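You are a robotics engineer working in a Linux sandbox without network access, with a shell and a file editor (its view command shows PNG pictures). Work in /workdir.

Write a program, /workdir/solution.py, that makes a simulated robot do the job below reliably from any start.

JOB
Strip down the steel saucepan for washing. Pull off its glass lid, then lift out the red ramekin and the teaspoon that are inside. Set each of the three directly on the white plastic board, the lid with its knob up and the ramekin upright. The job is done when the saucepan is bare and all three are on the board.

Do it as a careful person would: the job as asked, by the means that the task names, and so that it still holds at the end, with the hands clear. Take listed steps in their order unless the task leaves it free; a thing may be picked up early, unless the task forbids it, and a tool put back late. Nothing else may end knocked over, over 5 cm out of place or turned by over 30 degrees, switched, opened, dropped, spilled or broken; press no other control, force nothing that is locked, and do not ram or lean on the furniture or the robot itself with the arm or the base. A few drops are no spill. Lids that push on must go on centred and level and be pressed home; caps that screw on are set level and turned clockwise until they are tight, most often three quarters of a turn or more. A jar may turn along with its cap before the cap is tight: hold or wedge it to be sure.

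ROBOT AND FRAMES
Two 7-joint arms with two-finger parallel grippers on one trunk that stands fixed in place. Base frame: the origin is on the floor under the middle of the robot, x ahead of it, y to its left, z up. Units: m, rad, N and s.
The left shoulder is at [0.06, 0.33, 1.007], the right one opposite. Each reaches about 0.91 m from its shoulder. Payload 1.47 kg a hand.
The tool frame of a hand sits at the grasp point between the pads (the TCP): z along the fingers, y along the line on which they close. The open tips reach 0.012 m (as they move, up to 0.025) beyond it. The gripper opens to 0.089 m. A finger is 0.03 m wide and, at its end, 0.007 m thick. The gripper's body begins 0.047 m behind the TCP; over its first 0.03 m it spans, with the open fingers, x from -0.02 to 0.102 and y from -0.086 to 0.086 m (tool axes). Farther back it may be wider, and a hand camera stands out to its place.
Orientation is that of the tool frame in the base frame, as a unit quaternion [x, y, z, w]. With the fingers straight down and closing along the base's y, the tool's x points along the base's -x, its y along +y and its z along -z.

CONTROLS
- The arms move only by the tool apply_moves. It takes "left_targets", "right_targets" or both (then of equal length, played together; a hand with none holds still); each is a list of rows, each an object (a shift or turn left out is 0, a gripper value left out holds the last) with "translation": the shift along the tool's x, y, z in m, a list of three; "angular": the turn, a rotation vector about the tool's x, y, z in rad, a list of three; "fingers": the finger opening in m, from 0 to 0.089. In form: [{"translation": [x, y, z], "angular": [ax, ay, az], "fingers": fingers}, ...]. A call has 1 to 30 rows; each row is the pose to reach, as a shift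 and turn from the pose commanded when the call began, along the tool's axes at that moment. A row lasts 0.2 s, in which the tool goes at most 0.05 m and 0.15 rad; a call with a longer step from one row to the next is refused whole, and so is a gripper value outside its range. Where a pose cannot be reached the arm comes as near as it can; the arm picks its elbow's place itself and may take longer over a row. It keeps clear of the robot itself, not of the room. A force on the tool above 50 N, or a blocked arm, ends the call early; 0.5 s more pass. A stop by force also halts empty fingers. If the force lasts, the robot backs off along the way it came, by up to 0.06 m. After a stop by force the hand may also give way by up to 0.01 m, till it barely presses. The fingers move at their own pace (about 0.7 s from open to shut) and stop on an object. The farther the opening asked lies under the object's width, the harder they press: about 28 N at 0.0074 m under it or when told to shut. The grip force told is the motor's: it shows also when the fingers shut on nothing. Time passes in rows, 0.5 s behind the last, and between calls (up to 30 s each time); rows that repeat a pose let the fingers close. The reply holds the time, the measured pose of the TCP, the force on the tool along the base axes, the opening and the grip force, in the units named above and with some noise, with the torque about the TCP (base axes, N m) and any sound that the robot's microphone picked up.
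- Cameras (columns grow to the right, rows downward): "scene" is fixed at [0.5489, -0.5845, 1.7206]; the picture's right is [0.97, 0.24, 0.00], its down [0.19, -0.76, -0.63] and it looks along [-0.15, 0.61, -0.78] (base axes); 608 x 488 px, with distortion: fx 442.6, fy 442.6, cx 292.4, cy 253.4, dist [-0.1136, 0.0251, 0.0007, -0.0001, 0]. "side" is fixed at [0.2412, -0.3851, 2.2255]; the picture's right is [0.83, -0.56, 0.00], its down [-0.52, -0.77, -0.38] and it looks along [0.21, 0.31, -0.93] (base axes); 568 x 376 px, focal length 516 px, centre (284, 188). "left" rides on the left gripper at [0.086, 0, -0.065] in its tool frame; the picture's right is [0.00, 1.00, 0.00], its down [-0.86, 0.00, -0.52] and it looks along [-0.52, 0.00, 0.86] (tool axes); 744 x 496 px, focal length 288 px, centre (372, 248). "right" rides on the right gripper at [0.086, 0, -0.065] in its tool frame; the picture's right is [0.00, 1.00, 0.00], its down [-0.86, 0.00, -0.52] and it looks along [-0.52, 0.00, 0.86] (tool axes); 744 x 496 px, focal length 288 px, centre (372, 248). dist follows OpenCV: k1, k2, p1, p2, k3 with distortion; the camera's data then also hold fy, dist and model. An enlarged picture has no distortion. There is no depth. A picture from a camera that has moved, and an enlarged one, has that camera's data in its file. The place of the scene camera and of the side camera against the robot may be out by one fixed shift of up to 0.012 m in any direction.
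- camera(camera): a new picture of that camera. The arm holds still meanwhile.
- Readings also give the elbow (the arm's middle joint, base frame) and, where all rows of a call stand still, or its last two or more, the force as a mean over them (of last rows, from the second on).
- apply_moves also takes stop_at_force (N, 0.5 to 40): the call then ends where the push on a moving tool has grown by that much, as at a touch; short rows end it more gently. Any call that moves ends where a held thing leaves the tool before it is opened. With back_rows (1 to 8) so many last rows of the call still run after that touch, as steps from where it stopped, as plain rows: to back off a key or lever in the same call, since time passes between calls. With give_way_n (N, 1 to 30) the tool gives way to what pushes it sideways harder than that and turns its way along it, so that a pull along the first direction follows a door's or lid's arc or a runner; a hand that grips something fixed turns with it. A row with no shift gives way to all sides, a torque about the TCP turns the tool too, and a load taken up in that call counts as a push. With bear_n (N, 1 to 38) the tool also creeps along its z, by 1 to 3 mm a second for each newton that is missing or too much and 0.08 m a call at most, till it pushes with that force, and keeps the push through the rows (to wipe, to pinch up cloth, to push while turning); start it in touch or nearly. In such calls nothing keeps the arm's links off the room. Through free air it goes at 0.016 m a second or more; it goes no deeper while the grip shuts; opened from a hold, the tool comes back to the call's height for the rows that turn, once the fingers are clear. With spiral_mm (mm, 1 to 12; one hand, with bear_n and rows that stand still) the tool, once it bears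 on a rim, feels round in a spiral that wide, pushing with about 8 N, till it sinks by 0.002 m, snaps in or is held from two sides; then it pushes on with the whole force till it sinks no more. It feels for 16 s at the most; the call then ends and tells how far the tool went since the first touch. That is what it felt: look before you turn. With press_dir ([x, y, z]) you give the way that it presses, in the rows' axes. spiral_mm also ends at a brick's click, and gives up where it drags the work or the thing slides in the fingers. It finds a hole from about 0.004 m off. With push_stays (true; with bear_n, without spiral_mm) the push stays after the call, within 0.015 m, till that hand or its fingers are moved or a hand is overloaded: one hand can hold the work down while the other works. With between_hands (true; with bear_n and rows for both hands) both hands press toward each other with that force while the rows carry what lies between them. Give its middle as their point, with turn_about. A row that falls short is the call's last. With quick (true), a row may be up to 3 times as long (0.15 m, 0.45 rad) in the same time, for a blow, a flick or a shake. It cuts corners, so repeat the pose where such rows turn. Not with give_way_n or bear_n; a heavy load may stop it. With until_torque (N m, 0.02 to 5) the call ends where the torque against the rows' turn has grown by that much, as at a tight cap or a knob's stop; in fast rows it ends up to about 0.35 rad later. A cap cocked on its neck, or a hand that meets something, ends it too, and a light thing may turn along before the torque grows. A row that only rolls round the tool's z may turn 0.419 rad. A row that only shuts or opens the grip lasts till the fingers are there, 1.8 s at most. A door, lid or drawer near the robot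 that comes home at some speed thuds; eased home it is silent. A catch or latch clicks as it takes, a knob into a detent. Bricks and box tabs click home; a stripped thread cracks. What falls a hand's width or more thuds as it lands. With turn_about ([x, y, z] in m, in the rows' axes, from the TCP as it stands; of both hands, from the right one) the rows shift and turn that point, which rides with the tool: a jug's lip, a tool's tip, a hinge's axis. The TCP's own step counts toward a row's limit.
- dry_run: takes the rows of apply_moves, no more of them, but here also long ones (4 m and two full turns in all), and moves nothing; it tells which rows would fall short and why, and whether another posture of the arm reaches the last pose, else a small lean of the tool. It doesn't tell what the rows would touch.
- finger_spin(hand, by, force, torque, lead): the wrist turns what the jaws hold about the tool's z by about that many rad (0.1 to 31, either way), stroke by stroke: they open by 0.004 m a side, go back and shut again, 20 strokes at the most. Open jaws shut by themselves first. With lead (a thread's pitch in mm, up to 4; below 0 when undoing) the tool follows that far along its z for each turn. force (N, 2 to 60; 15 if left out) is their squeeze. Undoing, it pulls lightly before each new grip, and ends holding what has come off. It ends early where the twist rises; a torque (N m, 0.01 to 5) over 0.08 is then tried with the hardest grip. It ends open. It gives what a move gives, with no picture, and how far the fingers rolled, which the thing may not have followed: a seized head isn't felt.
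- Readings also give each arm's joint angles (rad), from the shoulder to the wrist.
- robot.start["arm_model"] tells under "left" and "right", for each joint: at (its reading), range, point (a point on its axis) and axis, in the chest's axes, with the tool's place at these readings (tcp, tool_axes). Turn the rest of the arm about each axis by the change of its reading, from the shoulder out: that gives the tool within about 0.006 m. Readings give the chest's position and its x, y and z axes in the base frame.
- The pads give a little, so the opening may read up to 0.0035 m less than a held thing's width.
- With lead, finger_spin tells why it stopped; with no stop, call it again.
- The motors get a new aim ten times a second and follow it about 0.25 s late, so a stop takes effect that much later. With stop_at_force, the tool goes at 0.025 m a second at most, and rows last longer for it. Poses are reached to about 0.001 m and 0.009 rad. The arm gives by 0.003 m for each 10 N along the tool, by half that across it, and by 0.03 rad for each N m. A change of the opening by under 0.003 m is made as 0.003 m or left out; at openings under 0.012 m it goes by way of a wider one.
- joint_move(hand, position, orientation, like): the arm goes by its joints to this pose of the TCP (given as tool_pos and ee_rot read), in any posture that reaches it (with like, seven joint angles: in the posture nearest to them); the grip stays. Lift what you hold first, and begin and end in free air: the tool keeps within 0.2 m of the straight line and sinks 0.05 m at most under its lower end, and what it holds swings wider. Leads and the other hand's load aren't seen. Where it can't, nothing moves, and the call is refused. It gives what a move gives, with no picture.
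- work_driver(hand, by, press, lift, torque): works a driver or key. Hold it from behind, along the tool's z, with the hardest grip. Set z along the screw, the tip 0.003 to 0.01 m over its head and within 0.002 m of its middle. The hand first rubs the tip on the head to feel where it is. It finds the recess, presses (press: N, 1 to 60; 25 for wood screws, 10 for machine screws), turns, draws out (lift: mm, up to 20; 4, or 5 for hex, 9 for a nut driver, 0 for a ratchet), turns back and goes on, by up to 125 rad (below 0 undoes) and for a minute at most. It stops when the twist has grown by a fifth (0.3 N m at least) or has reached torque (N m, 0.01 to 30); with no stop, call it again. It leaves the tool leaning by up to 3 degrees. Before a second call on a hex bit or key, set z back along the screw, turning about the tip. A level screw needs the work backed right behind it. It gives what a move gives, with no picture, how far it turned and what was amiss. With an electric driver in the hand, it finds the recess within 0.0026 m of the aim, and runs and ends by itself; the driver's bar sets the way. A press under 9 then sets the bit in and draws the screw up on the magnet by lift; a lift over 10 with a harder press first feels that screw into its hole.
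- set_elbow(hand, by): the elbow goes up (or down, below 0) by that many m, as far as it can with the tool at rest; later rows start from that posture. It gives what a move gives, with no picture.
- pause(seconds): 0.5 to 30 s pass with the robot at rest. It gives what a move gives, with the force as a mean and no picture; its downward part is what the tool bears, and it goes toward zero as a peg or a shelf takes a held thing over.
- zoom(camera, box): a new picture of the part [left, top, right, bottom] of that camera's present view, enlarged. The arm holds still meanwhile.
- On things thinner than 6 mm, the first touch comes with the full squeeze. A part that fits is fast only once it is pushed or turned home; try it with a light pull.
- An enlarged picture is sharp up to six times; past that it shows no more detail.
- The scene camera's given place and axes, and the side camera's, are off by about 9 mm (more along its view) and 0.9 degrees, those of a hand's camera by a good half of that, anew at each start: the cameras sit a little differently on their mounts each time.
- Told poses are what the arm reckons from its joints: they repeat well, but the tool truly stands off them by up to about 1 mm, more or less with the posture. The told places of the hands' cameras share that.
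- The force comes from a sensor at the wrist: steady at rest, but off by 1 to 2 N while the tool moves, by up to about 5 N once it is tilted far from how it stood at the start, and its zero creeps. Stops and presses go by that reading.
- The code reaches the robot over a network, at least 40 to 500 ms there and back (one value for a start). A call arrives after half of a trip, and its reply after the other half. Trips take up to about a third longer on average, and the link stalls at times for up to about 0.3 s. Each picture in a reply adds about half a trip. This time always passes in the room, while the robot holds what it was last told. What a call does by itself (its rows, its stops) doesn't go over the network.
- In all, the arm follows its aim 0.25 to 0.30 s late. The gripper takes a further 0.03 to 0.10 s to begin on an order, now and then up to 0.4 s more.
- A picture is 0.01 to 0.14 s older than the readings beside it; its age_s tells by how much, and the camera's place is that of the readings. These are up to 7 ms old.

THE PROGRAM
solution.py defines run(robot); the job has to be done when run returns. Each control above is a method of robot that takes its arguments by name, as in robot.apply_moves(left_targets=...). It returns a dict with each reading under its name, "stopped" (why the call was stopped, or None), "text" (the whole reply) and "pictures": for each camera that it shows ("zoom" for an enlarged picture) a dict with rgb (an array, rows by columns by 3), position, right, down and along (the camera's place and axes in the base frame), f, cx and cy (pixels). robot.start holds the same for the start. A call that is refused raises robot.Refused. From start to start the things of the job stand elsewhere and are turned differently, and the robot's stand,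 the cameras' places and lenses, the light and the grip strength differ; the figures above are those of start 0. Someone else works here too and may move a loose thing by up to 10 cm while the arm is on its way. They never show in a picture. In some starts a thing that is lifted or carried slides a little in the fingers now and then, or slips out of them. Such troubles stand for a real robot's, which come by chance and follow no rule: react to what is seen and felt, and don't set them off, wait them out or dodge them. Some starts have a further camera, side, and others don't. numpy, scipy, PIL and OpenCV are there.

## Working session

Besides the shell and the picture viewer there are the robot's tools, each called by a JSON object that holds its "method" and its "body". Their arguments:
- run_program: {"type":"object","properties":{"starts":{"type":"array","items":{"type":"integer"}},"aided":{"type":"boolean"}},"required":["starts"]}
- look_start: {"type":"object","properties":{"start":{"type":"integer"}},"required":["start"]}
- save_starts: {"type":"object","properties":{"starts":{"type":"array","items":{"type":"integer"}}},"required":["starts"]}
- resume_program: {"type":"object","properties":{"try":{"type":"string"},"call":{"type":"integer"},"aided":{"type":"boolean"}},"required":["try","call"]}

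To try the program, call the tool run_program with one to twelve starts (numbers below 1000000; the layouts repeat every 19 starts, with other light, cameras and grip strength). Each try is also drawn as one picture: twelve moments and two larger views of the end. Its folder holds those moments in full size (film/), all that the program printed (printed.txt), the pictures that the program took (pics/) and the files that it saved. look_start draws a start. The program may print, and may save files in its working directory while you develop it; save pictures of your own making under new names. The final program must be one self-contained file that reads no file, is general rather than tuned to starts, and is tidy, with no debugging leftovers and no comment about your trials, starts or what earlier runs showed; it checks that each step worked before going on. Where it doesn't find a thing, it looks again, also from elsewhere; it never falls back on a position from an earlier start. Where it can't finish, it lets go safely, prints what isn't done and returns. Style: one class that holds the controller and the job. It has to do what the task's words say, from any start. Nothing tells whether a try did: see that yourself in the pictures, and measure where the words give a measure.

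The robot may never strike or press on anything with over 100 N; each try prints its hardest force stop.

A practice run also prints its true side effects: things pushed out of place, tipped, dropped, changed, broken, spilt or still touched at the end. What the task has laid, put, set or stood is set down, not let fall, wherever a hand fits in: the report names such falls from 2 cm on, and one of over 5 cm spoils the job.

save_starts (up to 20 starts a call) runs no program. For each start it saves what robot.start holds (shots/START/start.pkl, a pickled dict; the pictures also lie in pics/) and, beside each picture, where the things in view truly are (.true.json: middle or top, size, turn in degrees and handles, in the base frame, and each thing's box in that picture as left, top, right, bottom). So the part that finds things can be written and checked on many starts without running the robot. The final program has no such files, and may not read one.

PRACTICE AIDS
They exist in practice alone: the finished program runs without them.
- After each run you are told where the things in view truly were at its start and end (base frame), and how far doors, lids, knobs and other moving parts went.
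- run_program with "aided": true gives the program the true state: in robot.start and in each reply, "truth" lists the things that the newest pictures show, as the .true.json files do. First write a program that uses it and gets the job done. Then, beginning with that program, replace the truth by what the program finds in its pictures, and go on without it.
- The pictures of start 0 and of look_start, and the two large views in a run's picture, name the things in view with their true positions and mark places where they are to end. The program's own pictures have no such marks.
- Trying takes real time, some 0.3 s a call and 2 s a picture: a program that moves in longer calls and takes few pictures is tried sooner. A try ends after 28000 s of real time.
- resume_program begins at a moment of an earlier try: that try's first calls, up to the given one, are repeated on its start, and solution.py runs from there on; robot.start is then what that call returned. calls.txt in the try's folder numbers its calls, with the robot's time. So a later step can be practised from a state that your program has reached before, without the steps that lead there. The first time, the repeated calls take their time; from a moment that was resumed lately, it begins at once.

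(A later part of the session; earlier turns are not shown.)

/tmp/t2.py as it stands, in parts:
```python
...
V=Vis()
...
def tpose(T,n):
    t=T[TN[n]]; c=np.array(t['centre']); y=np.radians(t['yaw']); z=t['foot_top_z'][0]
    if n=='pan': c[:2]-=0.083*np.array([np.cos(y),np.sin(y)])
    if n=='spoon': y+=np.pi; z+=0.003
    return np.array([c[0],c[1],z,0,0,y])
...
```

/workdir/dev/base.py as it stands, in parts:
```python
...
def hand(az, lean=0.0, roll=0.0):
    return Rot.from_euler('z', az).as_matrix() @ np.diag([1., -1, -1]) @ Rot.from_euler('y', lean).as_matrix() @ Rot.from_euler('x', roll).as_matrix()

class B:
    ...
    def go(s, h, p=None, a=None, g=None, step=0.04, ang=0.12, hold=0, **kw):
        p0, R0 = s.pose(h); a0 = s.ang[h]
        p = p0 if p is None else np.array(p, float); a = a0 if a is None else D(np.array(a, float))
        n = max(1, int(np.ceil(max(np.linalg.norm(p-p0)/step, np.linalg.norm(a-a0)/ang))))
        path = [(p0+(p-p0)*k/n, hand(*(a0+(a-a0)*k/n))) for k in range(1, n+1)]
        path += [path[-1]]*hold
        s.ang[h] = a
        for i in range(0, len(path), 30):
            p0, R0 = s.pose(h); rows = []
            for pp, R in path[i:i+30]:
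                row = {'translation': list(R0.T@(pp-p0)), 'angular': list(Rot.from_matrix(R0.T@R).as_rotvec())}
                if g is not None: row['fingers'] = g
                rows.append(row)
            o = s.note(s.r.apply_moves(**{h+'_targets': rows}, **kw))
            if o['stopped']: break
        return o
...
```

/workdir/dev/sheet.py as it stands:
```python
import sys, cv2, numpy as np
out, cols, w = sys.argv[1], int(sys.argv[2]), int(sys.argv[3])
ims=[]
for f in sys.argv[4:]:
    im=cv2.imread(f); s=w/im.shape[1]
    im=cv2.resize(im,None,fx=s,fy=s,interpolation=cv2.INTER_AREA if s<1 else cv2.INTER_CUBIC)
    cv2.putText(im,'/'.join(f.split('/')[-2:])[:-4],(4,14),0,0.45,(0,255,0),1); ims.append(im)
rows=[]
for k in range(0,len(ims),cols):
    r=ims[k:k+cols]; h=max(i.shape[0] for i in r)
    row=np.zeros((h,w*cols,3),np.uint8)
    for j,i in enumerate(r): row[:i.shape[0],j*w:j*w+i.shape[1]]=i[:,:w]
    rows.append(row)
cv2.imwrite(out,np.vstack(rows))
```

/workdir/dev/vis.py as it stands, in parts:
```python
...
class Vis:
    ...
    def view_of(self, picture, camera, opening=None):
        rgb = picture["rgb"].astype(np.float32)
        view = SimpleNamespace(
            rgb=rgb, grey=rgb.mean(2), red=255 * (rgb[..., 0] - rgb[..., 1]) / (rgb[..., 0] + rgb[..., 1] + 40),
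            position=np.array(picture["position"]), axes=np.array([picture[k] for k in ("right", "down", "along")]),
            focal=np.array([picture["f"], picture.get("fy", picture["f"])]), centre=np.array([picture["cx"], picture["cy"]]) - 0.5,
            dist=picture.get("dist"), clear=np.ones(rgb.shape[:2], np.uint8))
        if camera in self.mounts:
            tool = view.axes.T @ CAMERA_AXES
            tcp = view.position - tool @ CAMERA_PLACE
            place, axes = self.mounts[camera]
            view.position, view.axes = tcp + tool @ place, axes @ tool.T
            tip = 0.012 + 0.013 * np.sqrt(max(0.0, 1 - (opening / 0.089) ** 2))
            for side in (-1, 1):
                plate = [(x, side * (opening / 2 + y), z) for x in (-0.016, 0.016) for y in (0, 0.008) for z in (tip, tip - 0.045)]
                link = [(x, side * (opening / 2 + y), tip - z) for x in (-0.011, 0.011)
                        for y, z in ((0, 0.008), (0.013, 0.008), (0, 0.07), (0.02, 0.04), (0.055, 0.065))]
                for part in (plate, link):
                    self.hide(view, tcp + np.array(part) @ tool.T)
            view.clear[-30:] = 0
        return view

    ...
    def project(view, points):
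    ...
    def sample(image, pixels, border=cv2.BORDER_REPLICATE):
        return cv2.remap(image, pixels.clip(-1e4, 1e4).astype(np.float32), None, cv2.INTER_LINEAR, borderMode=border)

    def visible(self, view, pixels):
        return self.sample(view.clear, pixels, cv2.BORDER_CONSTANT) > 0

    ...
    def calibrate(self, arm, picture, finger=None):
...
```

View /workdir/start0/pics/000_scene.png

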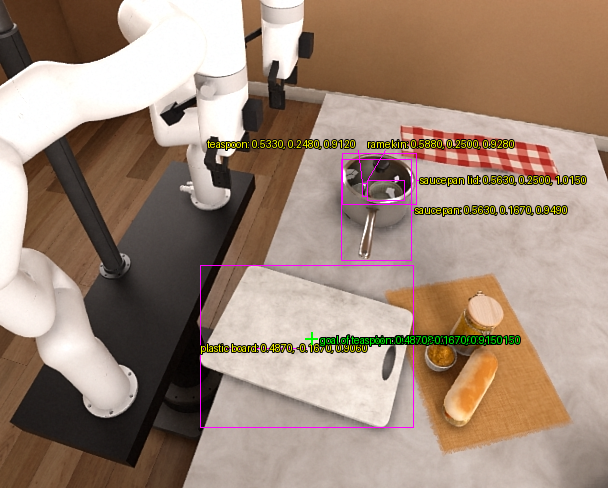

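```bash
cd /workdir && ls runs/006_start5 && python3 dev/sheet.py /tmp/s.png 3 620 runs/006_start5/{01_board,02_lid_look,03_lid_hover,04_lid_held,05_lid_pre,06_lid_placed,07_ramekin_look,08_ramekin_hover,09_ramekin_held}.png
```

```text
01_board.pkl
01_board.png
02_lid_look.pkl
02_lid_look.png
03_lid_hover.pkl
03_lid_hover.png
04_lid_held.pkl
04_lid_held.png
05_lid_pre.pkl
05_lid_pre.png
05_r.pkl
05_r.png
06_lid_placed.pkl
06_lid_placed.png
07_ramekin_look.pkl
07_ramekin_look.png
08_ramekin_hover.pkl
08_ramekin_hover.png
09_ramekin_held.pkl
09_ramekin_held.png
10_r.pkl
10_r.png
10_ramekin_pre.pkl
10_ramekin_pre.png
11_ramekin_placed.pkl
11_ramekin_placed.png
12_spoon_look.pkl
12_spoon_look.png
13_spoon_hover.pkl
13_spoon_hover.png
14_spoon_held.pkl
14_spoon_held.png
15_r.pkl
15_r.png
15_spoon_pre.pkl
15_spoon_pre.png
16_spoon_placed.pkl
16_spoon_placed.png
calls.txt
film
film.png
pics
printed.txt
right0.pkl
right0.png
scene0.pkl
scene0.png
scene1.pkl
scene1.png
solution.py
```

View /tmp/s.png

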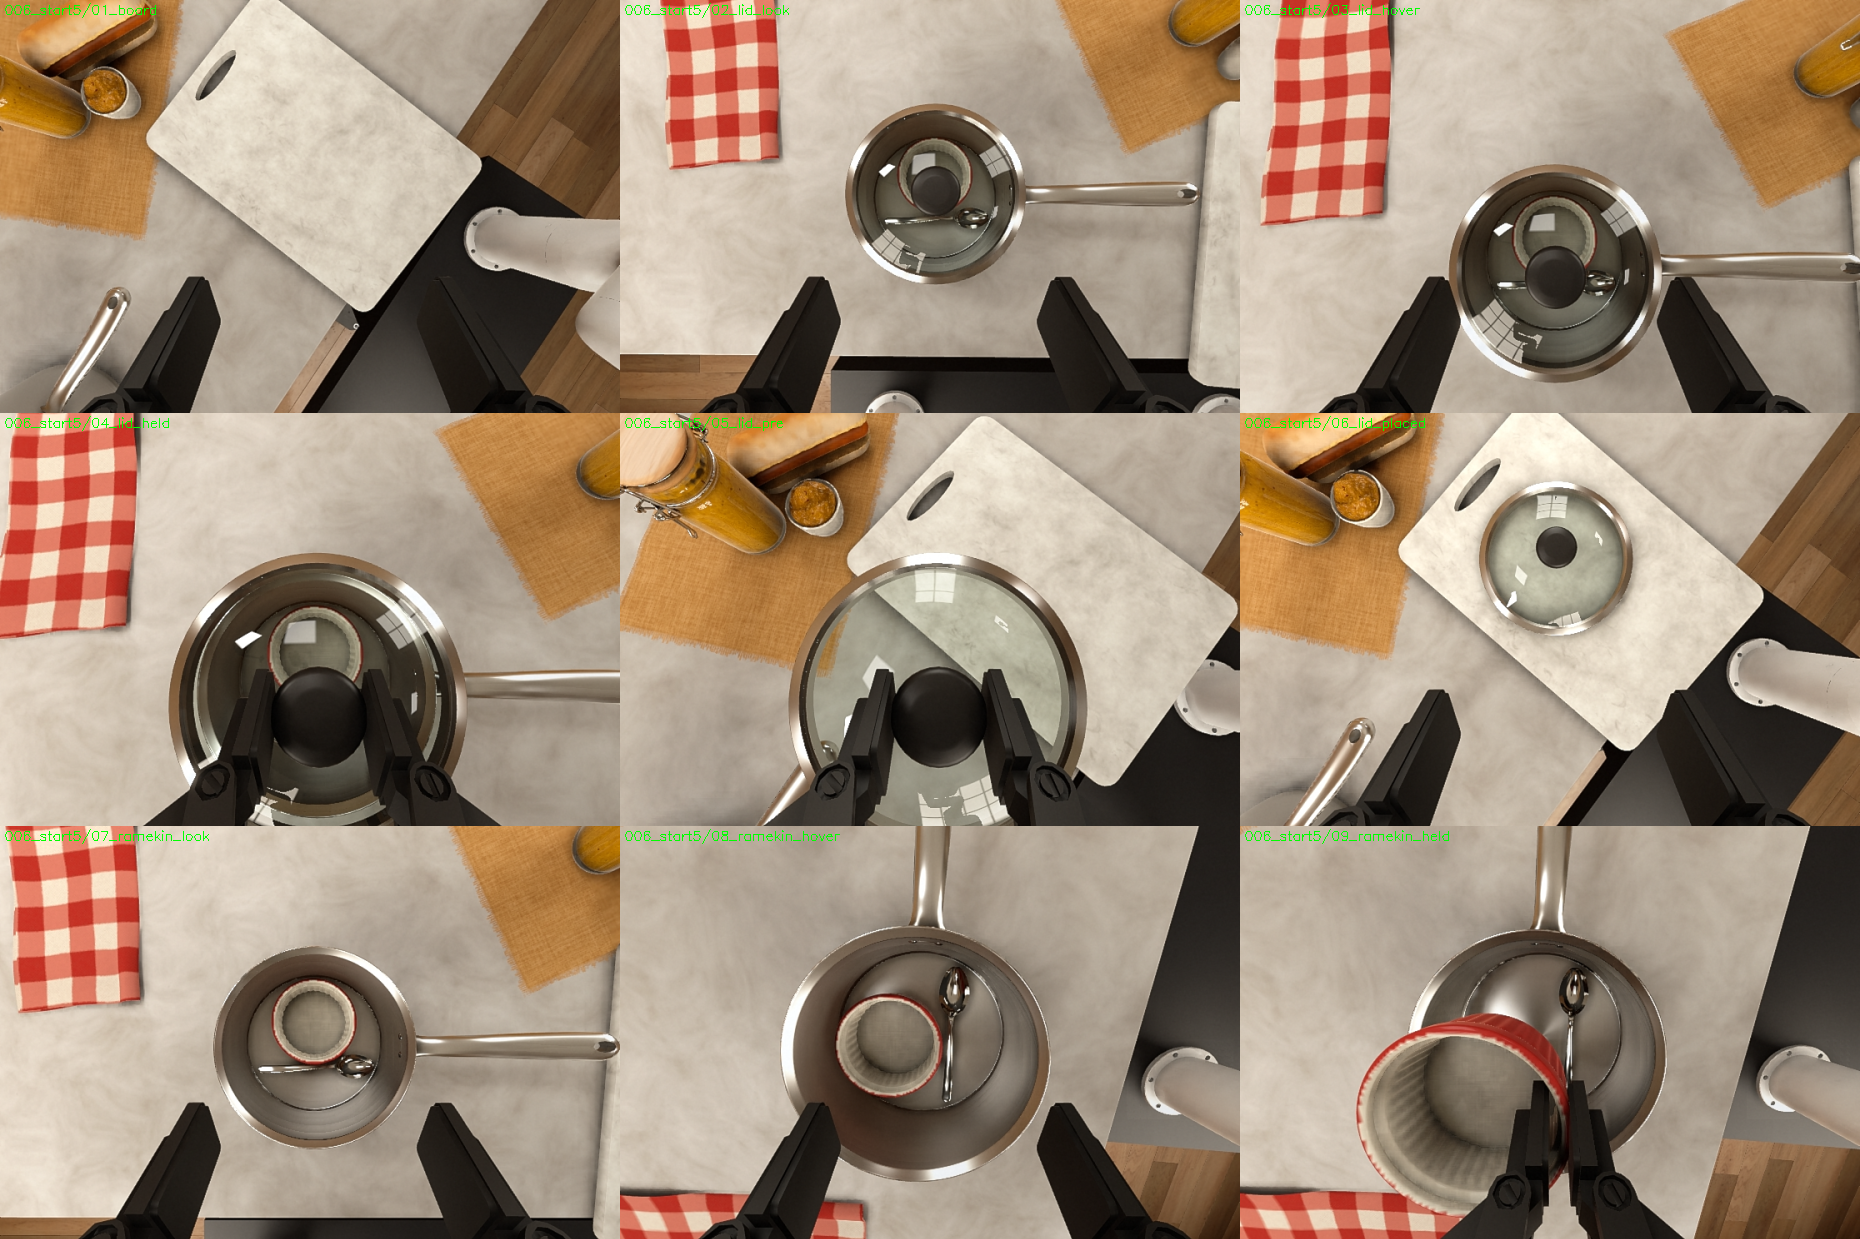

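```bash
cd /workdir && cat > /tmp/t4.py <<'E'
exec(open('/tmp/t2.py').read().split("E={}")[0])
import collections
acc=collections.defaultdict(list)
rs=np.arange(0.010,0.1,0.0005); zs=np.arange(-0.002,0.105,0.001)
t=np.linspace(0,2*np.pi,72,endpoint=False)
for st in (2,3,4,5,6,15):
    s=pickle.load(open(f'shots/{st}/start.pkl','rb')); V.calibrate('left',s['pictures']['left'])
    for f in sorted(glob.glob(f'runs/006_start{st}/[01]*.pkl')):
        tag=f.split('/')[-1][3:-4]
        n={'lid_look':'lid','lid_hover':'lid','lid_placed':'lid','ramekin_placed':'lid','lid_held':'lid','ramekin_look':'pan','ramekin_hover':'pan','spoon_look':'pan','spoon_hover':'pan'}.get(tag)
        if not n: continue
        d=pickle.load(open(f,'rb')); v=V.view_of(d['pic'],'left',d['read']['left_grip_width']); tp=tpose(d['truth'],n)
        g=cv2.GaussianBlur(v.grey,(0,0),0.8)
        img=[]
        for z in zs:
            P=tp[:3]+np.stack([rs[:,None]*np.cos(t),rs[:,None]*np.sin(t),np.full((len(rs),len(t)),z)],-1)
            px=V.project(v,P); I=V.sample(g,px); vis=V.visible(v,px)
            gr=np.gradient(I,axis=0); gr=gr/np.sqrt(gr*gr+16)
            img.append((np.abs(gr)*vis).sum(1)/np.maximum(vis.sum(1),20))
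        acc[n].append(img)
ims=[]
for n in acc:
    A=np.mean(acc[n],0); 
    mx=cv2.dilate(A,np.ones((7,5)))
    pk=np.argwhere((A==mx)&(A>0.45))
    print(n,[(round(rs[j],4),round(zs[i],3),round(A[i,j],2)) for i,j in pk])
    ims.append(cv2.resize(cv2.applyColorMap((A[::-1]*255).astype(np.uint8),cv2.COLORMAP_JET),None,fx=4,fy=6,interpolation=0))
cv2.imwrite('/tmp/s.png',np.hstack(ims))
E
python3 /tmp/t4.py | sed 's/np.float64//g; s/np.float32//g'
```

```text
lid [((0.081), (-0.002), (0.59)), ((0.0895), (0.012), (0.69)), ((0.0815), (0.014), (0.68)), ((0.073), (0.031), (0.61)), ((0.0665), (0.052), (0.53)), ((0.02), (0.056), (0.73)), ((0.0525), (0.068), (0.47)), ((0.041), (0.07), (0.45)), ((0.056), (0.07), (0.48)), ((0.053), (0.076), (0.48)), ((0.039), (0.08), (0.45)), ((0.05), (0.081), (0.49)), ((0.0395), (0.091), (0.45)), ((0.045), (0.096), (0.47)), ((0.019), (0.102), (0.5)), ((0.0215), (0.103), (0.47)), ((0.032), (0.104), (0.48)), ((0.041), (0.104), (0.46))]
pan [((0.0835), (0.002), (0.68)), ((0.081), (0.01), (0.69)), ((0.0965), (0.054), (0.45)), ((0.0835), (0.087), (0.68)), ((0.0885), (0.092), (0.73)), ((0.0285), (0.098), (0.46)), ((0.0785), (0.103), (0.54))]
```

View /tmp/s.png

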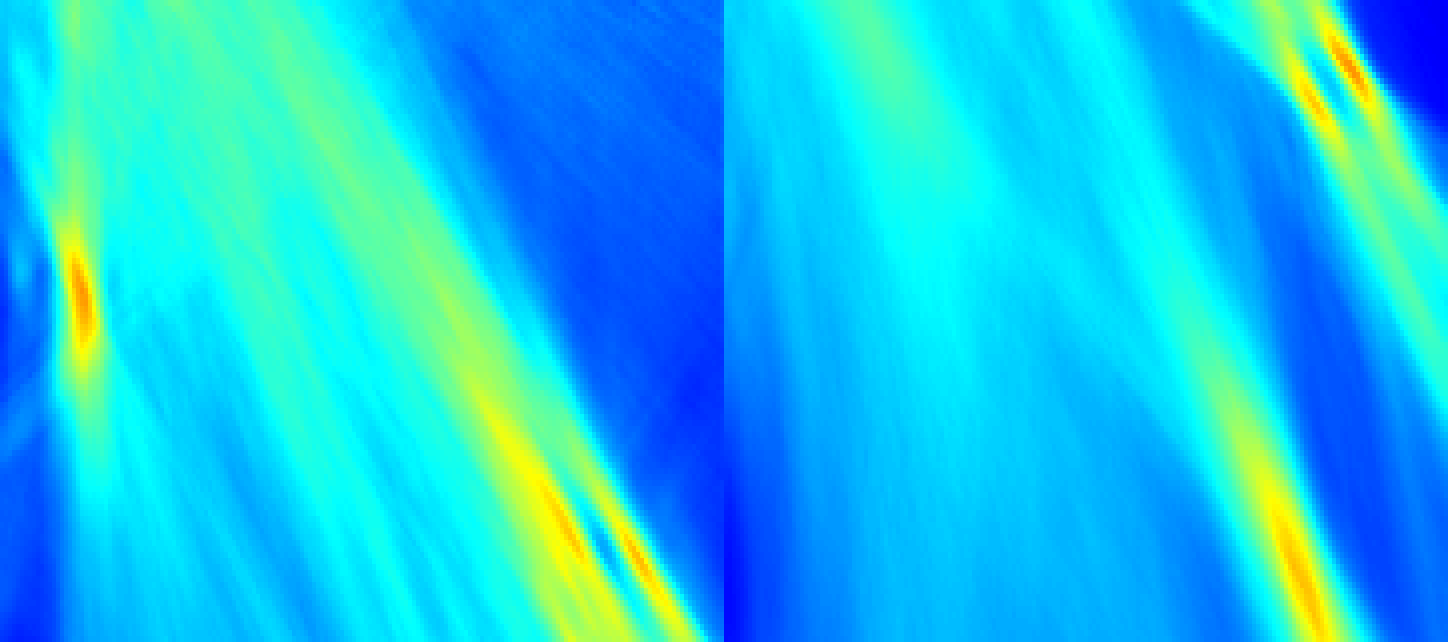

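```bash
cd /workdir && python3 - <<'E'
import pickle,numpy as np
from scipy.spatial.transform import Rotation as R
np.set_printoptions(precision=4,suppress=True,linewidth=200)
M=[]
for n in range(38):
    s=pickle.load(open(f'shots/{n}/start.pkl','rb'))
    for a in ('left','right'):
        p=s['pictures'][a]; T=R.from_quat(s[a+'_ee_rot']).as_matrix()
        M.append(np.r_[T.T@(np.array(p['position'])-s[a+'_tool_pos']),np.array(p['along'])@T,p['f'],p['rgb'].shape[:2],'dist' in p])
M=np.array(M); print(M.min(0)); print(M.max(0)); print(s['arm_model']['left']['range'], s['pictures']['scene'].keys(), s['pictures']['left'].keys())
E
python3 dev/sheet.py /tmp/s.png 3 620 runs/006_start5/{10_ramekin_pre,13_spoon_hover,14_spoon_held,15_spoon_pre,16_spoon_placed}.png runs/006_start15/*spoon_placed.png
```

```text
[  0.0849  -0.0013  -0.0658  -0.5192  -0.0022   0.8547 288.4    496.     744.       0.    ]
[  0.0874   0.0012  -0.0645  -0.5153   0.0028   0.857  288.4    496.     744.       0.    ]
[[-3.05433, 3.05433], [-2.02458, 2.05949], [-3.05433, 3.05433], [-0.05236, 3.15905], [-3.05433, 3.05433], [-1.65806, 3.10669], [-3.05433, 3.05433]] dict_keys(['position', 'right', 'down', 'along', 'f', 'cx', 'cy', 'fy', 'dist', 'model', 'age_s', 'rgb']) dict_keys(['position', 'right', 'down', 'along', 'f', 'cx', 'cy', 'age_s', 'rgb'])[ WARN:0@0.059] global loadsave.cpp:275 findDecoder imread_('runs/006_start15/*spoon_placed.png'): can't open/read file: check file path/integrity
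Traceback (most recent call last):
  File "/workdir/dev/sheet.py", line 5, in <module>
    im=cv2.imread(f); s=w/im.shape[1]
                          ^^^^^^^^
AttributeError: 'NoneType' object has no attribute 'shape'
```

View /tmp/s.png

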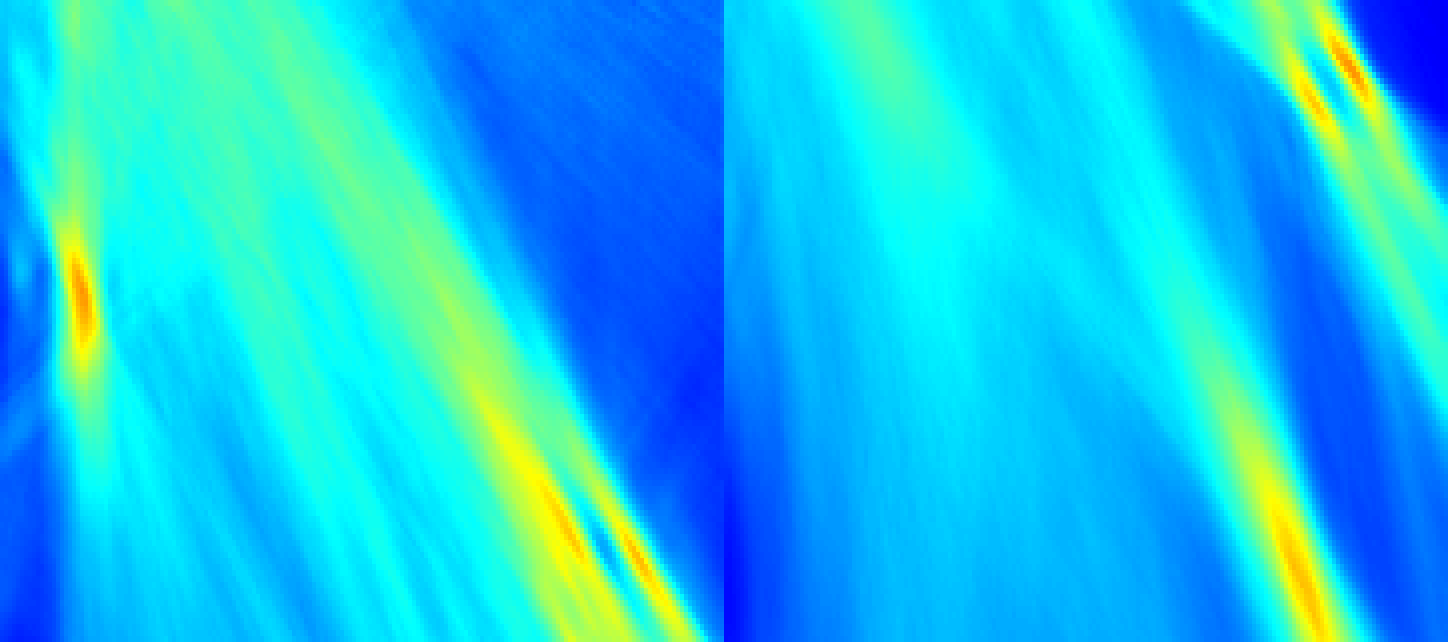

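```bash
cd /workdir && python3 - <<'E'
import pickle,numpy as np,glob
from scipy.spatial.transform import Rotation as R
np.set_printoptions(precision=4,suppress=True,linewidth=200)
for st in (2,5,6):
    M=[]
    s=pickle.load(open(f'shots/{st}/start.pkl','rb'))
    for p,r in [(s['pictures']['left'],s)]+[(d['pic'],d['read']) for d in (pickle.load(open(f,'rb')) for f in sorted(glob.glob(f'runs/006_start{st}/[01]*.pkl')) if not f.endswith('_r.pkl'))]:
        T=R.from_quat(r['left_ee_rot']).as_matrix()
        M.append(np.r_[T.T@(np.array(p['position'])-r['left_tool_pos']),np.array(p['along'])@T])
    M=np.array(M); print(st,M[0],'\n ',M[1:].mean(0),M[1:].std(0))
E
python3 dev/sheet.py /tmp/s.png 3 620 runs/006_start5/{10_ramekin_pre,13_spoon_hover,14_spoon_held,15_spoon_pre,16_spoon_placed}.png runs/006_start4/*spoon_placed.png
```

```text
2 [ 0.0874 -0.0007 -0.0652 -0.5175 -0.0022  0.8557] 
  [ 0.0863  0.0005 -0.0655 -0.5169  0.0005  0.8561] [0.0005 0.001  0.0005 0.0012 0.001  0.0007]
5 [ 0.0857  0.0008 -0.0656 -0.5166 -0.0008  0.8562] 
  [ 0.0869 -0.0006 -0.0654 -0.5176 -0.0004  0.8557] [0.0007 0.0006 0.0008 0.0009 0.0015 0.0006]
6 [ 0.0852  0.0003 -0.0655 -0.5165 -0.0015  0.8563] 
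  [ 0.0869 -0.0004 -0.0651 -0.5167  0.0003  0.8562] [0.0005 0.0005 0.0006 0.0009 0.0014 0.0006]
```

View /tmp/s.png

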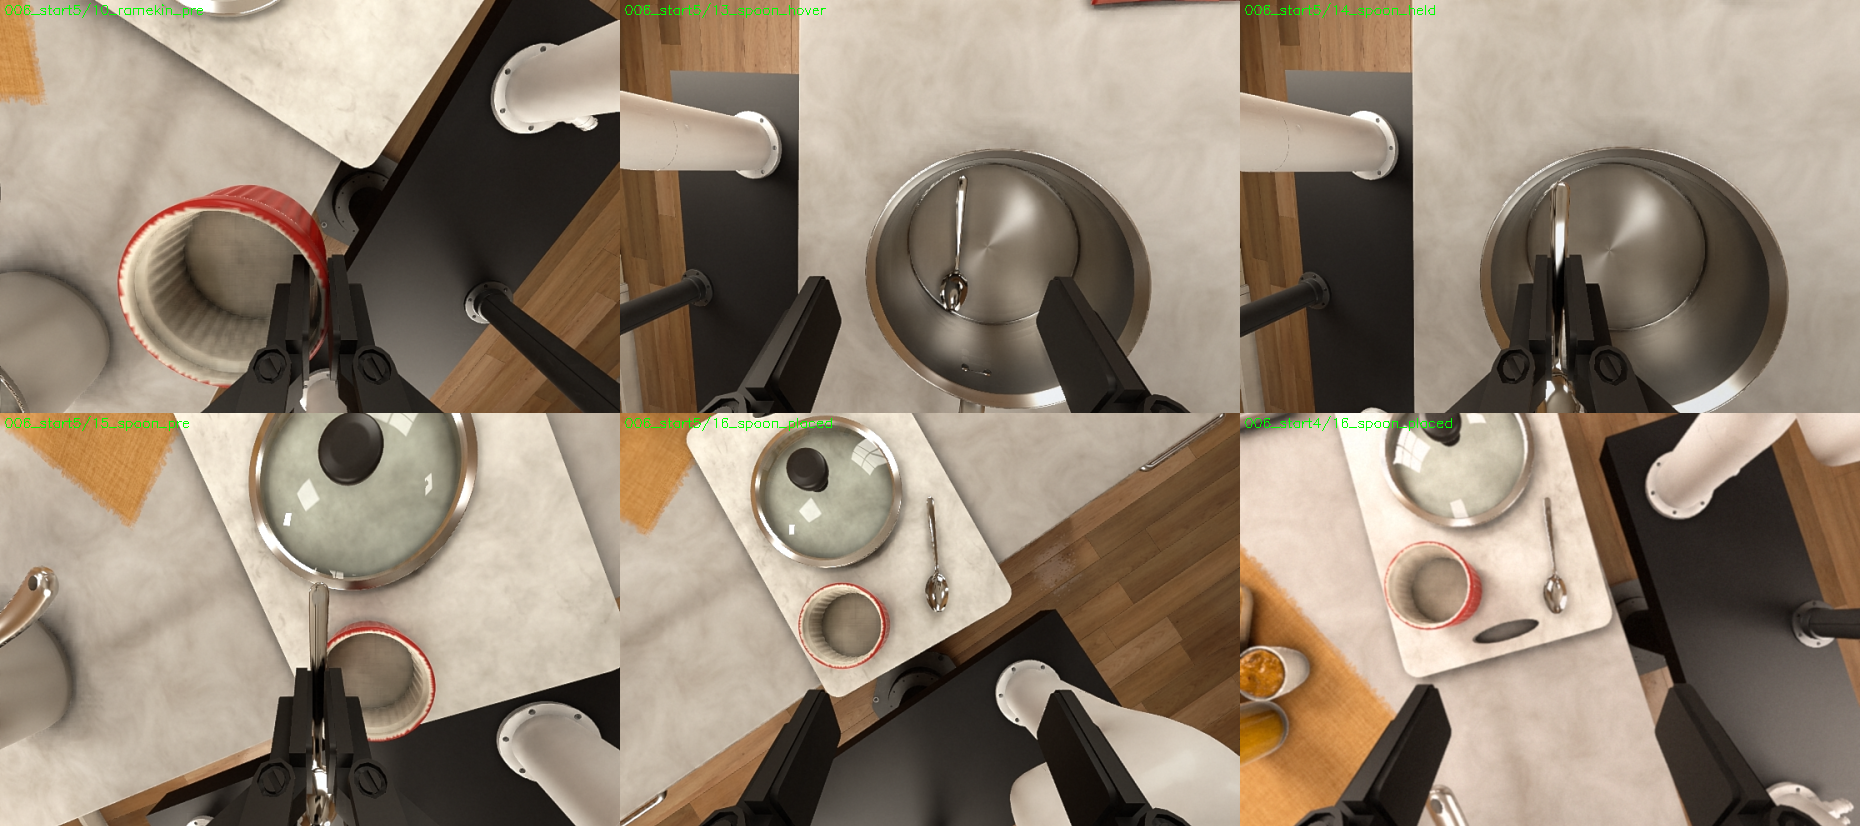

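```bash
cd /workdir && cat > dev/main.py <<'E'
"""Strips a saucepan for washing: its lid, the ramekin and the teaspoon go onto the plastic board.

Things are found by fitting their outlines to pictures of the hand camera. A thing's pose is
[x, y, z, roll, pitch, yaw] of the middle of its underside. A hand's attitude is [heading, lean, roll]:
the fingers point down and lean toward the heading, which is the side that the camera is on.
Lengths are in m, angles in rad and forces in N.
"""
from types import SimpleNamespace

import cv2
import numpy as np
from scipy.spatial.transform import Rotation

ORDER = ("lid", "ramekin", "spoon")
ROUNDS = 16

COUNTER = 0.900
BOARD_TOP = COUNTER + 0.0115
BOARD_HALF = np.array([0.19, 0.13])
PAN_FLOOR = COUNTER + 0.005
PAN_TOP = COUNTER + 0.094
PAN_INSIDE, PAN_OUTSIDE = 0.083, 0.089
LID_SEAT = COUNTER + 0.086
CARRY_HEIGHT = PAN_TOP + 0.025
HOVER_HEIGHT = PAN_TOP + 0.066
TRAVEL_HEIGHT = PAN_TOP + 0.135

SHOULDERS = {"left": np.array([0.06, 0.33, 1.007]), "right": np.array([0.06, -0.33, 1.007])}
ARM_SPAN, WRIST_LENGTH, WRIST_OFFSET = 0.649, 0.2467, 0.076
WRIST_TURN = np.radians(130)
OPEN, EMPTY, FINGERTIP = 0.089, 0.001, 0.024
CAMERA_PLACE = np.array([0.086, 0.0, -0.065])
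CAMERA_AXES = np.array([[0.0, 1.0, 0.0], [-0.8547, 0.0, -0.5192], [-0.5192, 0.0, 0.8547]])
CAMERA_TILT = np.radians(31)
OPEN_FINGER_EDGES = np.array([
    [(0.016, 0.0509, -0.004), (0.016, 0.0509, 0.008)], [(0.015, 0.05, 0.011), (0.015, 0.047, 0.011)],
    [(0.011, 0.0444, 0.011), (-0.011, 0.0444, 0.011)], [(-0.015, 0.0444, 0.007), (-0.015, 0.0444, -0.022)]])
UP = np.array([0.0, 0.0, 1.0])


class SaucepanJob:
    """Finds, picks, sets down and checks each thing, and goes back to any that is not in its place."""

    def __init__(self, robot):
        self.robot, self.state, self.arm = robot, robot.start, "left"
        self.models = self.describe_things()
        self.mounts = {arm: SimpleNamespace(place=CAMERA_PLACE, axes=CAMERA_AXES, match=0.0) for arm in SHOULDERS}
        self.poses, self.hints, self.done = {}, {}, set()
        self.litter, self.blocked = np.empty((0, 3)), np.empty((0, 3))
        self.held = None
        self.random = np.random.default_rng(0)

    # ---- The job

    def run(self):
        try:
            self.park("right")
            self.locate("pan")
            self.hints.update({name: self.poses["pan"][:2] for name in ORDER})
            name = self.next_thing()
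            for _ in range(ROUNDS):
                if name is None:
                    break
                if self.pick(name):
                    self.place(name)
                name = self.next_thing()
        except (RuntimeError, self.robot.Refused) as trouble:
            print(f"Cannot go on: {trouble}.")
        self.let_go()
        missing = [name for name in ORDER if name not in self.done]
        print(f"Not done, not seen on the board: {', '.join(missing)}." if missing
              else "Done: the saucepan is bare, and lid, ramekin and teaspoon are on the board.")

    def next_thing(self):
        """Looks over the board and returns the first thing that is not yet in its place, or None."""
        view = self.locate("board")
        self.done = {name for name in ORDER
                     if name in self.poses and self.on_board(self.poses[name]) and self.track(view, name) and self.is_set(name)}
        self.note_litter(view)
        for name in ORDER:
            if name not in self.done:
                self.locate(name)
                if not self.is_set(name):
                    return name
                self.done.add(name)
        return None

    def is_set(self, name):
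        """Whether the thing stands level on the board, wholly within its edges and apart from the others."""
        pose, board = self.poses[name], self.poses["board"]
        discs = self.discs(name, pose)
        within = BOARD_HALF - np.abs(self.local(discs[:, :3], board)[:, :2]) - discs[:, 3:]
        apart = [self.gaps(discs, self.discs(other, self.poses[other])).min()
                 for other in ORDER[:ORDER.index(name)] if other in self.poses]
        return (within.min() > 0 and min(apart, default=0) > -0.002
                and abs(pose[2] - BOARD_TOP) < 0.012 and np.hypot(*pose[3:5]) < 0.15)

    def pick(self, name):
        """Takes the thing up to carrying height; False if it has to be looked for and tried again."""
        self.choose_arm(name)
        model, grasp = self.models[name], self.plan_grasp(name, self.arm)
        if self.approach(name, grasp):
            self.grip(0.0)
            if model.widths[0] < self.opening() < model.widths[1]:
                self.held = self.grasp_now(name, self.poses[name])
                tcp = self.tool()[0]
                self.move(tcp + UP * max(0.03, CARRY_HEIGHT - self.poses[name][2]), step=0.02)
                return self.still_held(name)
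            self.grip(model.opening)
        self.withdraw()
        return False

    def approach(self, name, grasp):
        """Brings the fingers round the thing, looking again from above it and from just short of it."""
        model, planned = self.models[name], self.poses[name]
        tcp, axes = self.tool_at(planned, grasp)
        if not self.move([*tcp[:2], max(HOVER_HEIGHT, tcp[2] + 0.06)], axes):
            return False
        for rise in (model.last_look, 0.0):
            view = self.snap()
            if not self.track(view, name) or np.linalg.norm(self.poses[name][:2] - planned[:2]) > 0.01:
                return False
            tcp, axes = self.tool_at(self.poses[name], grasp)
            if self.opening() > model.opening + 0.005:
                self.move([*tcp[:2], self.tool()[0][2]], axes, fingers=model.opening)
                self.grip(model.opening)
            if rise == 0.0 and model.touch_down:
                self.move([*tcp[:2], self.tool()[0][2]], axes)
                return abs(self.lower(tcp - 0.012 * UP, step=0.002)[2] - tcp[2]) < 0.007
            if np.linalg.norm(self.lower(tcp + rise * UP, axes) - tcp - rise * UP) > 0.005:
                return False
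        return True

    def place(self, name):
        """Carries the held thing to a free spot of the board and opens only once the board bears it."""
        for _ in range(5):
            spot = self.plan_spot(name, self.held, self.arm)[1]
            outcome = self.set_down(name, spot)
            if not self.still_held(name):
                return
            if outcome:
                self.poses[name], self.hints[name] = spot, spot[:2]
                self.release(name)
                return
            self.move(self.tool()[0] + UP * max(0.0, CARRY_HEIGHT - self.held_pose()[2]), step=0.02)
            if not self.still_held(name):
                return
            self.locate("board")
        raise RuntimeError(f"the board offers no place for the {name}")

    def set_down(self, name, spot):
        """Lowers the held thing onto the spot; False if the board has moved or something else is met."""
        board = self.poses["board"]
        tcp, axes = self.tool_at(spot, self.held)
        if not self.move(tcp + UP * (CARRY_HEIGHT - BOARD_TOP), axes, step=0.025):
            return False
        for rise in (0.035, -0.02):
            view = self.snap()
            self.measure_hold(view, name)
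            if not self.track(view, "board") or np.abs((self.poses["board"] - board) * [1, 1, 0, 0, 0, 0.15]).max() > 0.008:
                return False
            tcp, axes = self.tool_at(spot, self.held)
            if rise < 0 and not self.move([*tcp[:2], self.tool()[0][2]], axes):
                return False
            height = self.lower(tcp + rise * UP, axes, step=0.005 if rise > 0 else 0.002)[2] - tcp[2]
            if self.opening() < EMPTY:
                return False
            if height > max(rise + 0.005, 0.015):
                self.blocked = np.vstack([self.blocked, spot[:3]])
                return False
        return height > -0.008

    def still_held(self, name):
        """Checks the grip; a thing that has slipped out is to be looked for under the hand."""
        if self.opening() < self.models[name].widths[0]:
            self.grip(0.0)
        if self.opening() > EMPTY:
            return True
        self.hints[name], self.held = self.held_pose()[:2], None
        self.poses.pop(name)
        self.withdraw()
        return False

    def release(self, name):
        self.grip(self.models[name].opening + 0.004)
        self.held = None
        self.withdraw()

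    def let_go(self):
        """Puts back whatever is still held where it was taken from, and leaves the hand high and clear."""
        try:
            if self.held is not None:
                name = self.held.name
                tcp, axes = self.tool_at(self.poses[name], self.held)
                self.move(self.tool()[0] + UP * max(0.0, CARRY_HEIGHT - self.held_pose()[2]), step=0.02)
                self.move([*tcp[:2], max(self.tool()[0][2], tcp[2] + 0.03)], axes, step=0.025)
                self.lower([*self.tool()[0][:2], COUNTER], step=0.003)
                self.release(name)
            self.withdraw()
        except self.robot.Refused as refusal:
            print(f"The hand could not be cleared: {refusal}.")

    # ---- Planning

    def choose_arm(self, name):
        """Keeps to the arm nearest the thing unless only the other one reaches both it and the board."""
        def margin(arm):
            grasp = self.plan_grasp(name, arm)
            return min(grasp.reach, self.plan_spot(name, grasp, arm)[0])

        arm = self.nearest_arm(self.poses[name])
        if margin(arm) < 0.008:
            arm = max(SHOULDERS, key=margin)
        if arm != self.arm:
            self.park(self.arm)
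            self.arm = arm
            self.locate(name)

    def plan_grasp(self, name, arm):
        """Picks among random grasps the one that best keeps clear of obstacles and within reach."""
        model, count = self.models[name], 3000
        spread = self.random.uniform(-1, 1, (count, 3)) * self.random.uniform(0, 1, (count, 1))
        lean, roll, shift = (model.grasp + spread * model.grasp_spread).T
        side = self.random.choice([-1, 1], count)
        heading = np.pi * (side < 0) if model.lengthwise else self.random.uniform(-np.pi, np.pi, count)
        across = np.c_[-np.sin(heading), np.cos(heading), np.zeros(count)]
        contact = model.grasp_height * UP + shift[:, None] * ([1, 0, 0] if model.lengthwise else side[:, None] * across)
        axes = self.axes_of(np.c_[heading, lean, roll])
        grasps = SimpleNamespace(tcp=contact - model.grasp_depth * axes[..., 2], axes=axes)
        tcp, tool = self.tool_at(self.poses[name], grasps)
        inside = np.linalg.norm(self.poses[name][:2] - self.poses["pan"][:2]) < PAN_INSIDE - 0.02
        reach = self.reach(arm, np.c_[tcp[:, :2], tcp[:, 2] + max(0.06, CARRY_HEIGHT - self.poses[name][2])], tool)
        clearance = self.clearance(tcp, tool, model.opening, self.obstacles(name), inside)
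        cost = (np.exp(-reach / 0.008) + np.exp(-clearance / 0.003) + 0.15 * (spread ** 2).sum(1)
                + 0.02 * self.wrist_turn(arm, tcp, tool) ** 2)
        best = cost.argmin()
        return SimpleNamespace(name=name, tcp=grasps.tcp[best], axes=axes[best], reach=reach[best], clearance=clearance[best])

    def plan_spot(self, name, grasp, arm):
        """Lays out all things still to come on the board; returns this one's reach margin and pose."""
        board, cell = self.poses["board"], 0.002
        later = [other for other in ORDER if other != name and other not in self.done]
        obstacles = self.obstacles(name, later)
        room = self.free_room(obstacles, cell)
        carriers = [(name, grasp, arm)] + [(other, self.usual_grasp(other), self.nearest_arm(self.poses["pan"])) for other in later]

        def judge(layouts):
            cost, laid, results = 0, [], []
            for (thing, hold, carrier), part in zip(carriers, np.moveaxis(layouts, 1, 0)):
                poses = np.c_[self.placed(part * [1, 1, 0], board)[:, :2], np.full((len(part), 3), [BOARD_TOP, 0, 0]), part[:, 2]]
                discs = self.discs(thing, poses)
                cells = (self.local(discs[..., :3], board)[..., :2] + BOARD_HALF) / cell
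                tcp, axes = self.tool_at(poses, hold)
                reach = self.reach(carrier, tcp + UP * (CARRY_HEIGHT - BOARD_TOP), axes)
                margins = [self.sample(room, cells) - discs[..., 3], reach[:, None]]
                margins += [self.gaps(discs, others).reshape(len(part), -1) for others in laid]
                if thing == name:
                    margins.append(2 * self.clearance(tcp, axes, self.models[name].opening, obstacles)[:, None])
                cost = cost + np.exp(-np.hstack(margins) / 0.008).sum(1) + 0.005 * self.wrist_turn(carrier, tcp, axes) ** 2
                laid.append(discs)
                results.append((reach, poses))
            return cost, *results[0]

        layouts = self.random.uniform(-1, 1, (4000, len(carriers), 3)) * [*(BOARD_HALF - 0.03), np.pi]
        for spread in (0.04, 0.03, 0.02, 0.02, 0.01, 0.01, 0.005, 0.005, 0.002):
            best = layouts[judge(layouts)[0].argsort()[:50]]
            noise = self.random.normal(size=(1000, len(carriers), 3)) * (self.random.random((1000, len(carriers), 1)) < 0.7)
            layouts = np.vstack([best, best.repeat(20, 0) + noise * spread * [1, 1, 20]])
        cost, reach, poses = judge(layouts)
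        return reach[cost.argmin()], poses[cost.argmin()]

    def usual_grasp(self, name):
        model = self.models[name]
        axes = self.axes_of(np.array([0.0, *model.grasp[:2]]))
        return SimpleNamespace(tcp=model.grasp_height * UP - model.grasp_depth * axes[:, 2], axes=axes)

    def free_room(self, obstacles, cell):
        """Map over the board of the distance to its edges, a hanging hole at either end and what lies on it."""
        x, y = np.meshgrid(*[np.arange(-half, half + cell / 2, cell) for half in BOARD_HALF])
        room = np.minimum(BOARD_HALF[0] - np.abs(x), BOARD_HALF[1] - np.abs(y))
        room = np.minimum(room, np.hypot(np.abs(x) - 0.16, np.maximum(np.abs(y) - 0.025, 0)) - 0.005)
        strays = np.vstack([self.litter, self.blocked])
        for disc in np.vstack([obstacles, np.c_[strays, np.full(len(strays), 0.015)]]):
            centre = self.local(disc[:3], self.poses["board"])
            room = np.minimum(room, np.hypot(x - centre[0], y - centre[1]) - disc[3])
        return room.astype(np.float32)

    def obstacles(self, *apart):
        """Upright discs [x, y, top, radius] of the saucepan (first) and of the things seen, but for those named."""
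        apart = np.hstack(apart)
        return np.vstack([self.discs(name, self.poses[name]) for name in ("pan", *ORDER) if name in self.poses and name not in apart])

    def clearance(self, tcp, axes, opening, obstacles, in_pan=False):
        """Least distance from the gripper to the obstacles, of which the first is hollow for a hand in the pan."""
        half = opening / 2
        flank = np.array([(0.016, half + 0.007, 0.024), (0.009, half + 0.013, 0.016), (0.009, half + 0.013, -0.005),
                          (0.009, half + 0.022, -0.02), (0.009, half + 0.033, -0.033),
                          (0.007, 0.052 + 0.47 * opening, -0.038 - 0.2 * opening), (0.025, 0.044, -0.047),
                          (0.028, 0.015, -0.047), (0.015, 0.052, -0.055), (0.03, 0.048, -0.08)])
        body = np.array([(-0.057, 0.022, -0.083), (0.05, 0.022, -0.06), (0.075, 0.022, -0.06), (0.102, 0.022, -0.047)])
        points = np.vstack([flank, flank * [-1, 1, 1], body])
        points = tcp[:, None] + np.vstack([points, points * [1, -1, 1]]) @ axes.transpose(0, 2, 1)
        least = np.inf
        for index, (x, y, top, radius) in enumerate(obstacles):
            distance = np.hypot(points[..., 0] - x, points[..., 1] - y)
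            beside = PAN_INSIDE - distance if in_pan and index == 0 else distance - radius
            least = np.minimum(least, np.maximum(beside, points[..., 2] - top).min(1))
        return least

    def reach(self, arm, tcp, axes):
        """How far a tool pose lies within the arm's span and the wrist's turn; below 0 it is out of reach."""
        fingers = axes[..., 2]
        back = SHOULDERS[arm] - tcp + WRIST_LENGTH * fingers
        along = (back * fingers).sum(-1)
        across = np.linalg.norm(back - along[..., None] * fingers, axis=-1)
        return np.minimum(ARM_SPAN - np.hypot(along, across - WRIST_OFFSET), 0.1 * (WRIST_TURN - np.abs(self.wrist_turn(arm, tcp, axes))))

    def wrist_turn(self, arm, tcp, axes):
        turn = np.arctan2(axes[..., 1, 0], axes[..., 0, 0]) - self.bearing(arm, tcp)
        return (turn + np.pi) % (2 * np.pi) - np.pi

    @staticmethod
    def bearing(arm, point):
        return np.arctan2(point[..., 1] - SHOULDERS[arm][1], point[..., 0] - SHOULDERS[arm][0])

    @staticmethod
    def nearest_arm(pose):
        return min(SHOULDERS, key=lambda arm: np.linalg.norm(pose[:2] - SHOULDERS[arm][:2]))

    # ---- Finding things

    def locate(self, name):
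        """Looks for a thing from one place after another and returns the view from above that confirms it."""
        for spot in self.lookouts(name):
            for radius in (0.2, 0.05):
                view = self.look(spot, self.models[name].look_height)
                if name in ORDER:
                    self.track(view, "pan")
                pose = self.detect(view, name, spot, radius)
                if pose is None:
                    break
                if np.linalg.norm(pose[:2] - spot) < 0.07:
                    self.poses[name], self.hints[name] = pose, pose[:2]
                    return view
                spot = pose[:2]
        raise RuntimeError(f"the {name} is nowhere to be seen")

    def lookouts(self, name):
        """Where to look: its last place, what the fixed cameras suggest, then all over the counter."""
        if name in self.hints:
            yield self.hints[name]
        for camera in ("scene", "side"):
            if name in ("pan", "board", "lid") and camera in self.robot.start["pictures"]:
                view = self.view_of(self.robot.camera(camera=camera)["pictures"][camera])
                model = self.models[name]
                yield max((self.search(view, model, base, (0.6, 0.0), (0.3, 0.6), model.turns) for base in model.bases),
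                          key=lambda found: found[0])[1][:2]
        yield from (self.hints[other] for other in ("pan", "board") if other in self.hints)
        yield from (np.array([x, y]) for x in (0.45, 0.7) for y in (0.0, 0.3, -0.3))

    def track(self, view, name):
        """Updates a thing's pose from a view in which it should be at or near its last place."""
        last = self.poses[name]
        pose, match = self.refine(view, name, last)
        if match < self.models[name].sure:
            pose = self.detect(view, name, last[:2], 0.12)
        if pose is not None:
            self.poses[name], self.hints[name] = pose, pose[:2]
        return pose is not None

    def detect(self, view, name, centre, radius):
        model = self.models[name]
        found = [self.refine(view, name, self.search(view, model, base, centre, radius, model.turns)[1]) for base in model.bases]
        pose, match = max(found, key=lambda pair: pair[1])
        return pose if match >= model.least else None

    def refine(self, view, name, pose):
        model = self.models[name]
        if model.slack[2] == 0 and name in ORDER:
            pose = np.r_[pose[:2], self.surface_under(pose), pose[3:]]
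        pose, match = self.fit(view, model, pose, model.slack)
        if np.hypot(*pose[3:5]) < 0.07:
            pose[3:5] = 0
        return pose, match

    def surface_under(self, pose):
        if np.linalg.norm(pose[:2] - self.poses["pan"][:2]) < PAN_INSIDE:
            return PAN_FLOOR
        return BOARD_TOP if self.on_board(pose) else COUNTER

    def on_board(self, pose):
        return bool((np.abs(self.local(pose[:3], self.poses["board"])[:2]) < BOARD_HALF).all())

    def measure_hold(self, view, name):
        """Sees how the thing now sits in the fingers, and hides it from the view."""
        model, pose = self.models[name], self.held_pose()
        if not model.lengthwise:
            seen, match = self.fit(view, model, pose, [0.01, 0.01, 0.01, 0.2, 0.2, 0], reaches=(24, 12, 6, 3, 2))
            if match >= model.least:
                self.held, pose = self.grasp_now(name, seen), seen
        if name != "lid":
            self.hide(view, self.shell(name, pose))

    def note_litter(self, view):
        """Notes where something coloured or black, other than the three things, lies on the board."""
        for name in self.done:
            self.hide(view, self.shell(name, self.poses[name]))
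        x, y = np.meshgrid(np.arange(-0.18, 0.181, 0.01), np.arange(-0.12, 0.121, 0.01))
        points = self.placed(np.dstack([x, y, np.full_like(x, BOARD_TOP - COUNTER)]), self.poses["board"])
        pixels = self.project(view, points)
        colour = self.sample(cv2.GaussianBlur(view.rgb, (0, 0), 2.5), pixels)
        seen = self.visible(view, pixels) & ((np.abs(x) < 0.135) | (np.abs(y) > 0.05))
        ratio = (colour + 10) / (np.median(colour[seen], axis=0) + 10)
        self.litter = points[seen & ((ratio.min(2) < 0.55 * ratio.max(2)) | (ratio.max(2) < 0.25))]

    # ---- Pictures

    def snap(self):
        """A view through the working hand's camera, with the gripper masked out."""
        picture = self.robot.camera(camera=self.arm)["pictures"][self.arm]
        view, opening = self.view_of(picture), self.opening()
        if opening > OPEN - 0.002 and self.mounts[self.arm].match < 0.9:
            self.calibrate(view)
        tcp, axes = self.tool()
        view.position, view.axes = tcp + axes @ self.mounts[self.arm].place, self.mounts[self.arm].axes @ axes.T
        tip = 0.012 + 0.013 * np.sqrt(max(0.0, 1 - (opening / OPEN) ** 2))
        pad = [(x, opening / 2 + y, tip - z) for x in (-0.016, 0.016) for y in (0, 0.008) for z in (0, 0.045)]
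        link = [(x, opening / 2 + y, tip - z) for x in (-0.011, 0.011)
                for y, z in ((0, 0.008), (0.013, 0.008), (0, 0.07), (0.02, 0.04), (0.055, 0.065))]
        palm = [(x, y, z) for x in (-0.03, 0.03) for y in (0, 0.052) for z in (-0.045, -0.065)]
        for part in (pad, link, palm):
            for side in (-1, 1):
                self.hide(view, tcp + (np.array(part) * [1, side, 1]) @ axes.T)
        return view

    def calibrate(self, view):
        """Finds how the camera sits on its mount from where the open fingers show in its picture."""
        view.position, view.axes = CAMERA_PLACE, CAMERA_AXES
        edge = self.lines(np.vstack([OPEN_FINGER_EDGES[:, ::-1] * [1, -1, 1], OPEN_FINGER_EDGES]), 0.001, signed=True)
        across = 3 * self.directions(view, edge.points[::3], edge.tangents[::3])[1]
        steps = np.arange(-0.018, 0.0181, 0.0012)
        shifts = np.stack(np.meshgrid(steps, steps, steps), -1).reshape(-1, 3)
        pixels = self.project(view, edge.points[::3] + shifts[:, None])
        image = cv2.GaussianBlur(np.log(np.minimum(view.grey, 150) + 20), (0, 0), 1.5)
        contrast = self.sample(image, pixels + across) - self.sample(image, pixels - across)
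        pose = np.r_[shifts[contrast.clip(-0.7, 0.7).mean(1).argmax()], 0, 0, 0]
        pose, match = self.fit(view, SimpleNamespace(edges=[edge], channel="grey"), pose, [0.01] * 3 + [0.004] * 3)
        if match > max(0.5, self.mounts[self.arm].match):
            turn = self.turn_of(pose)
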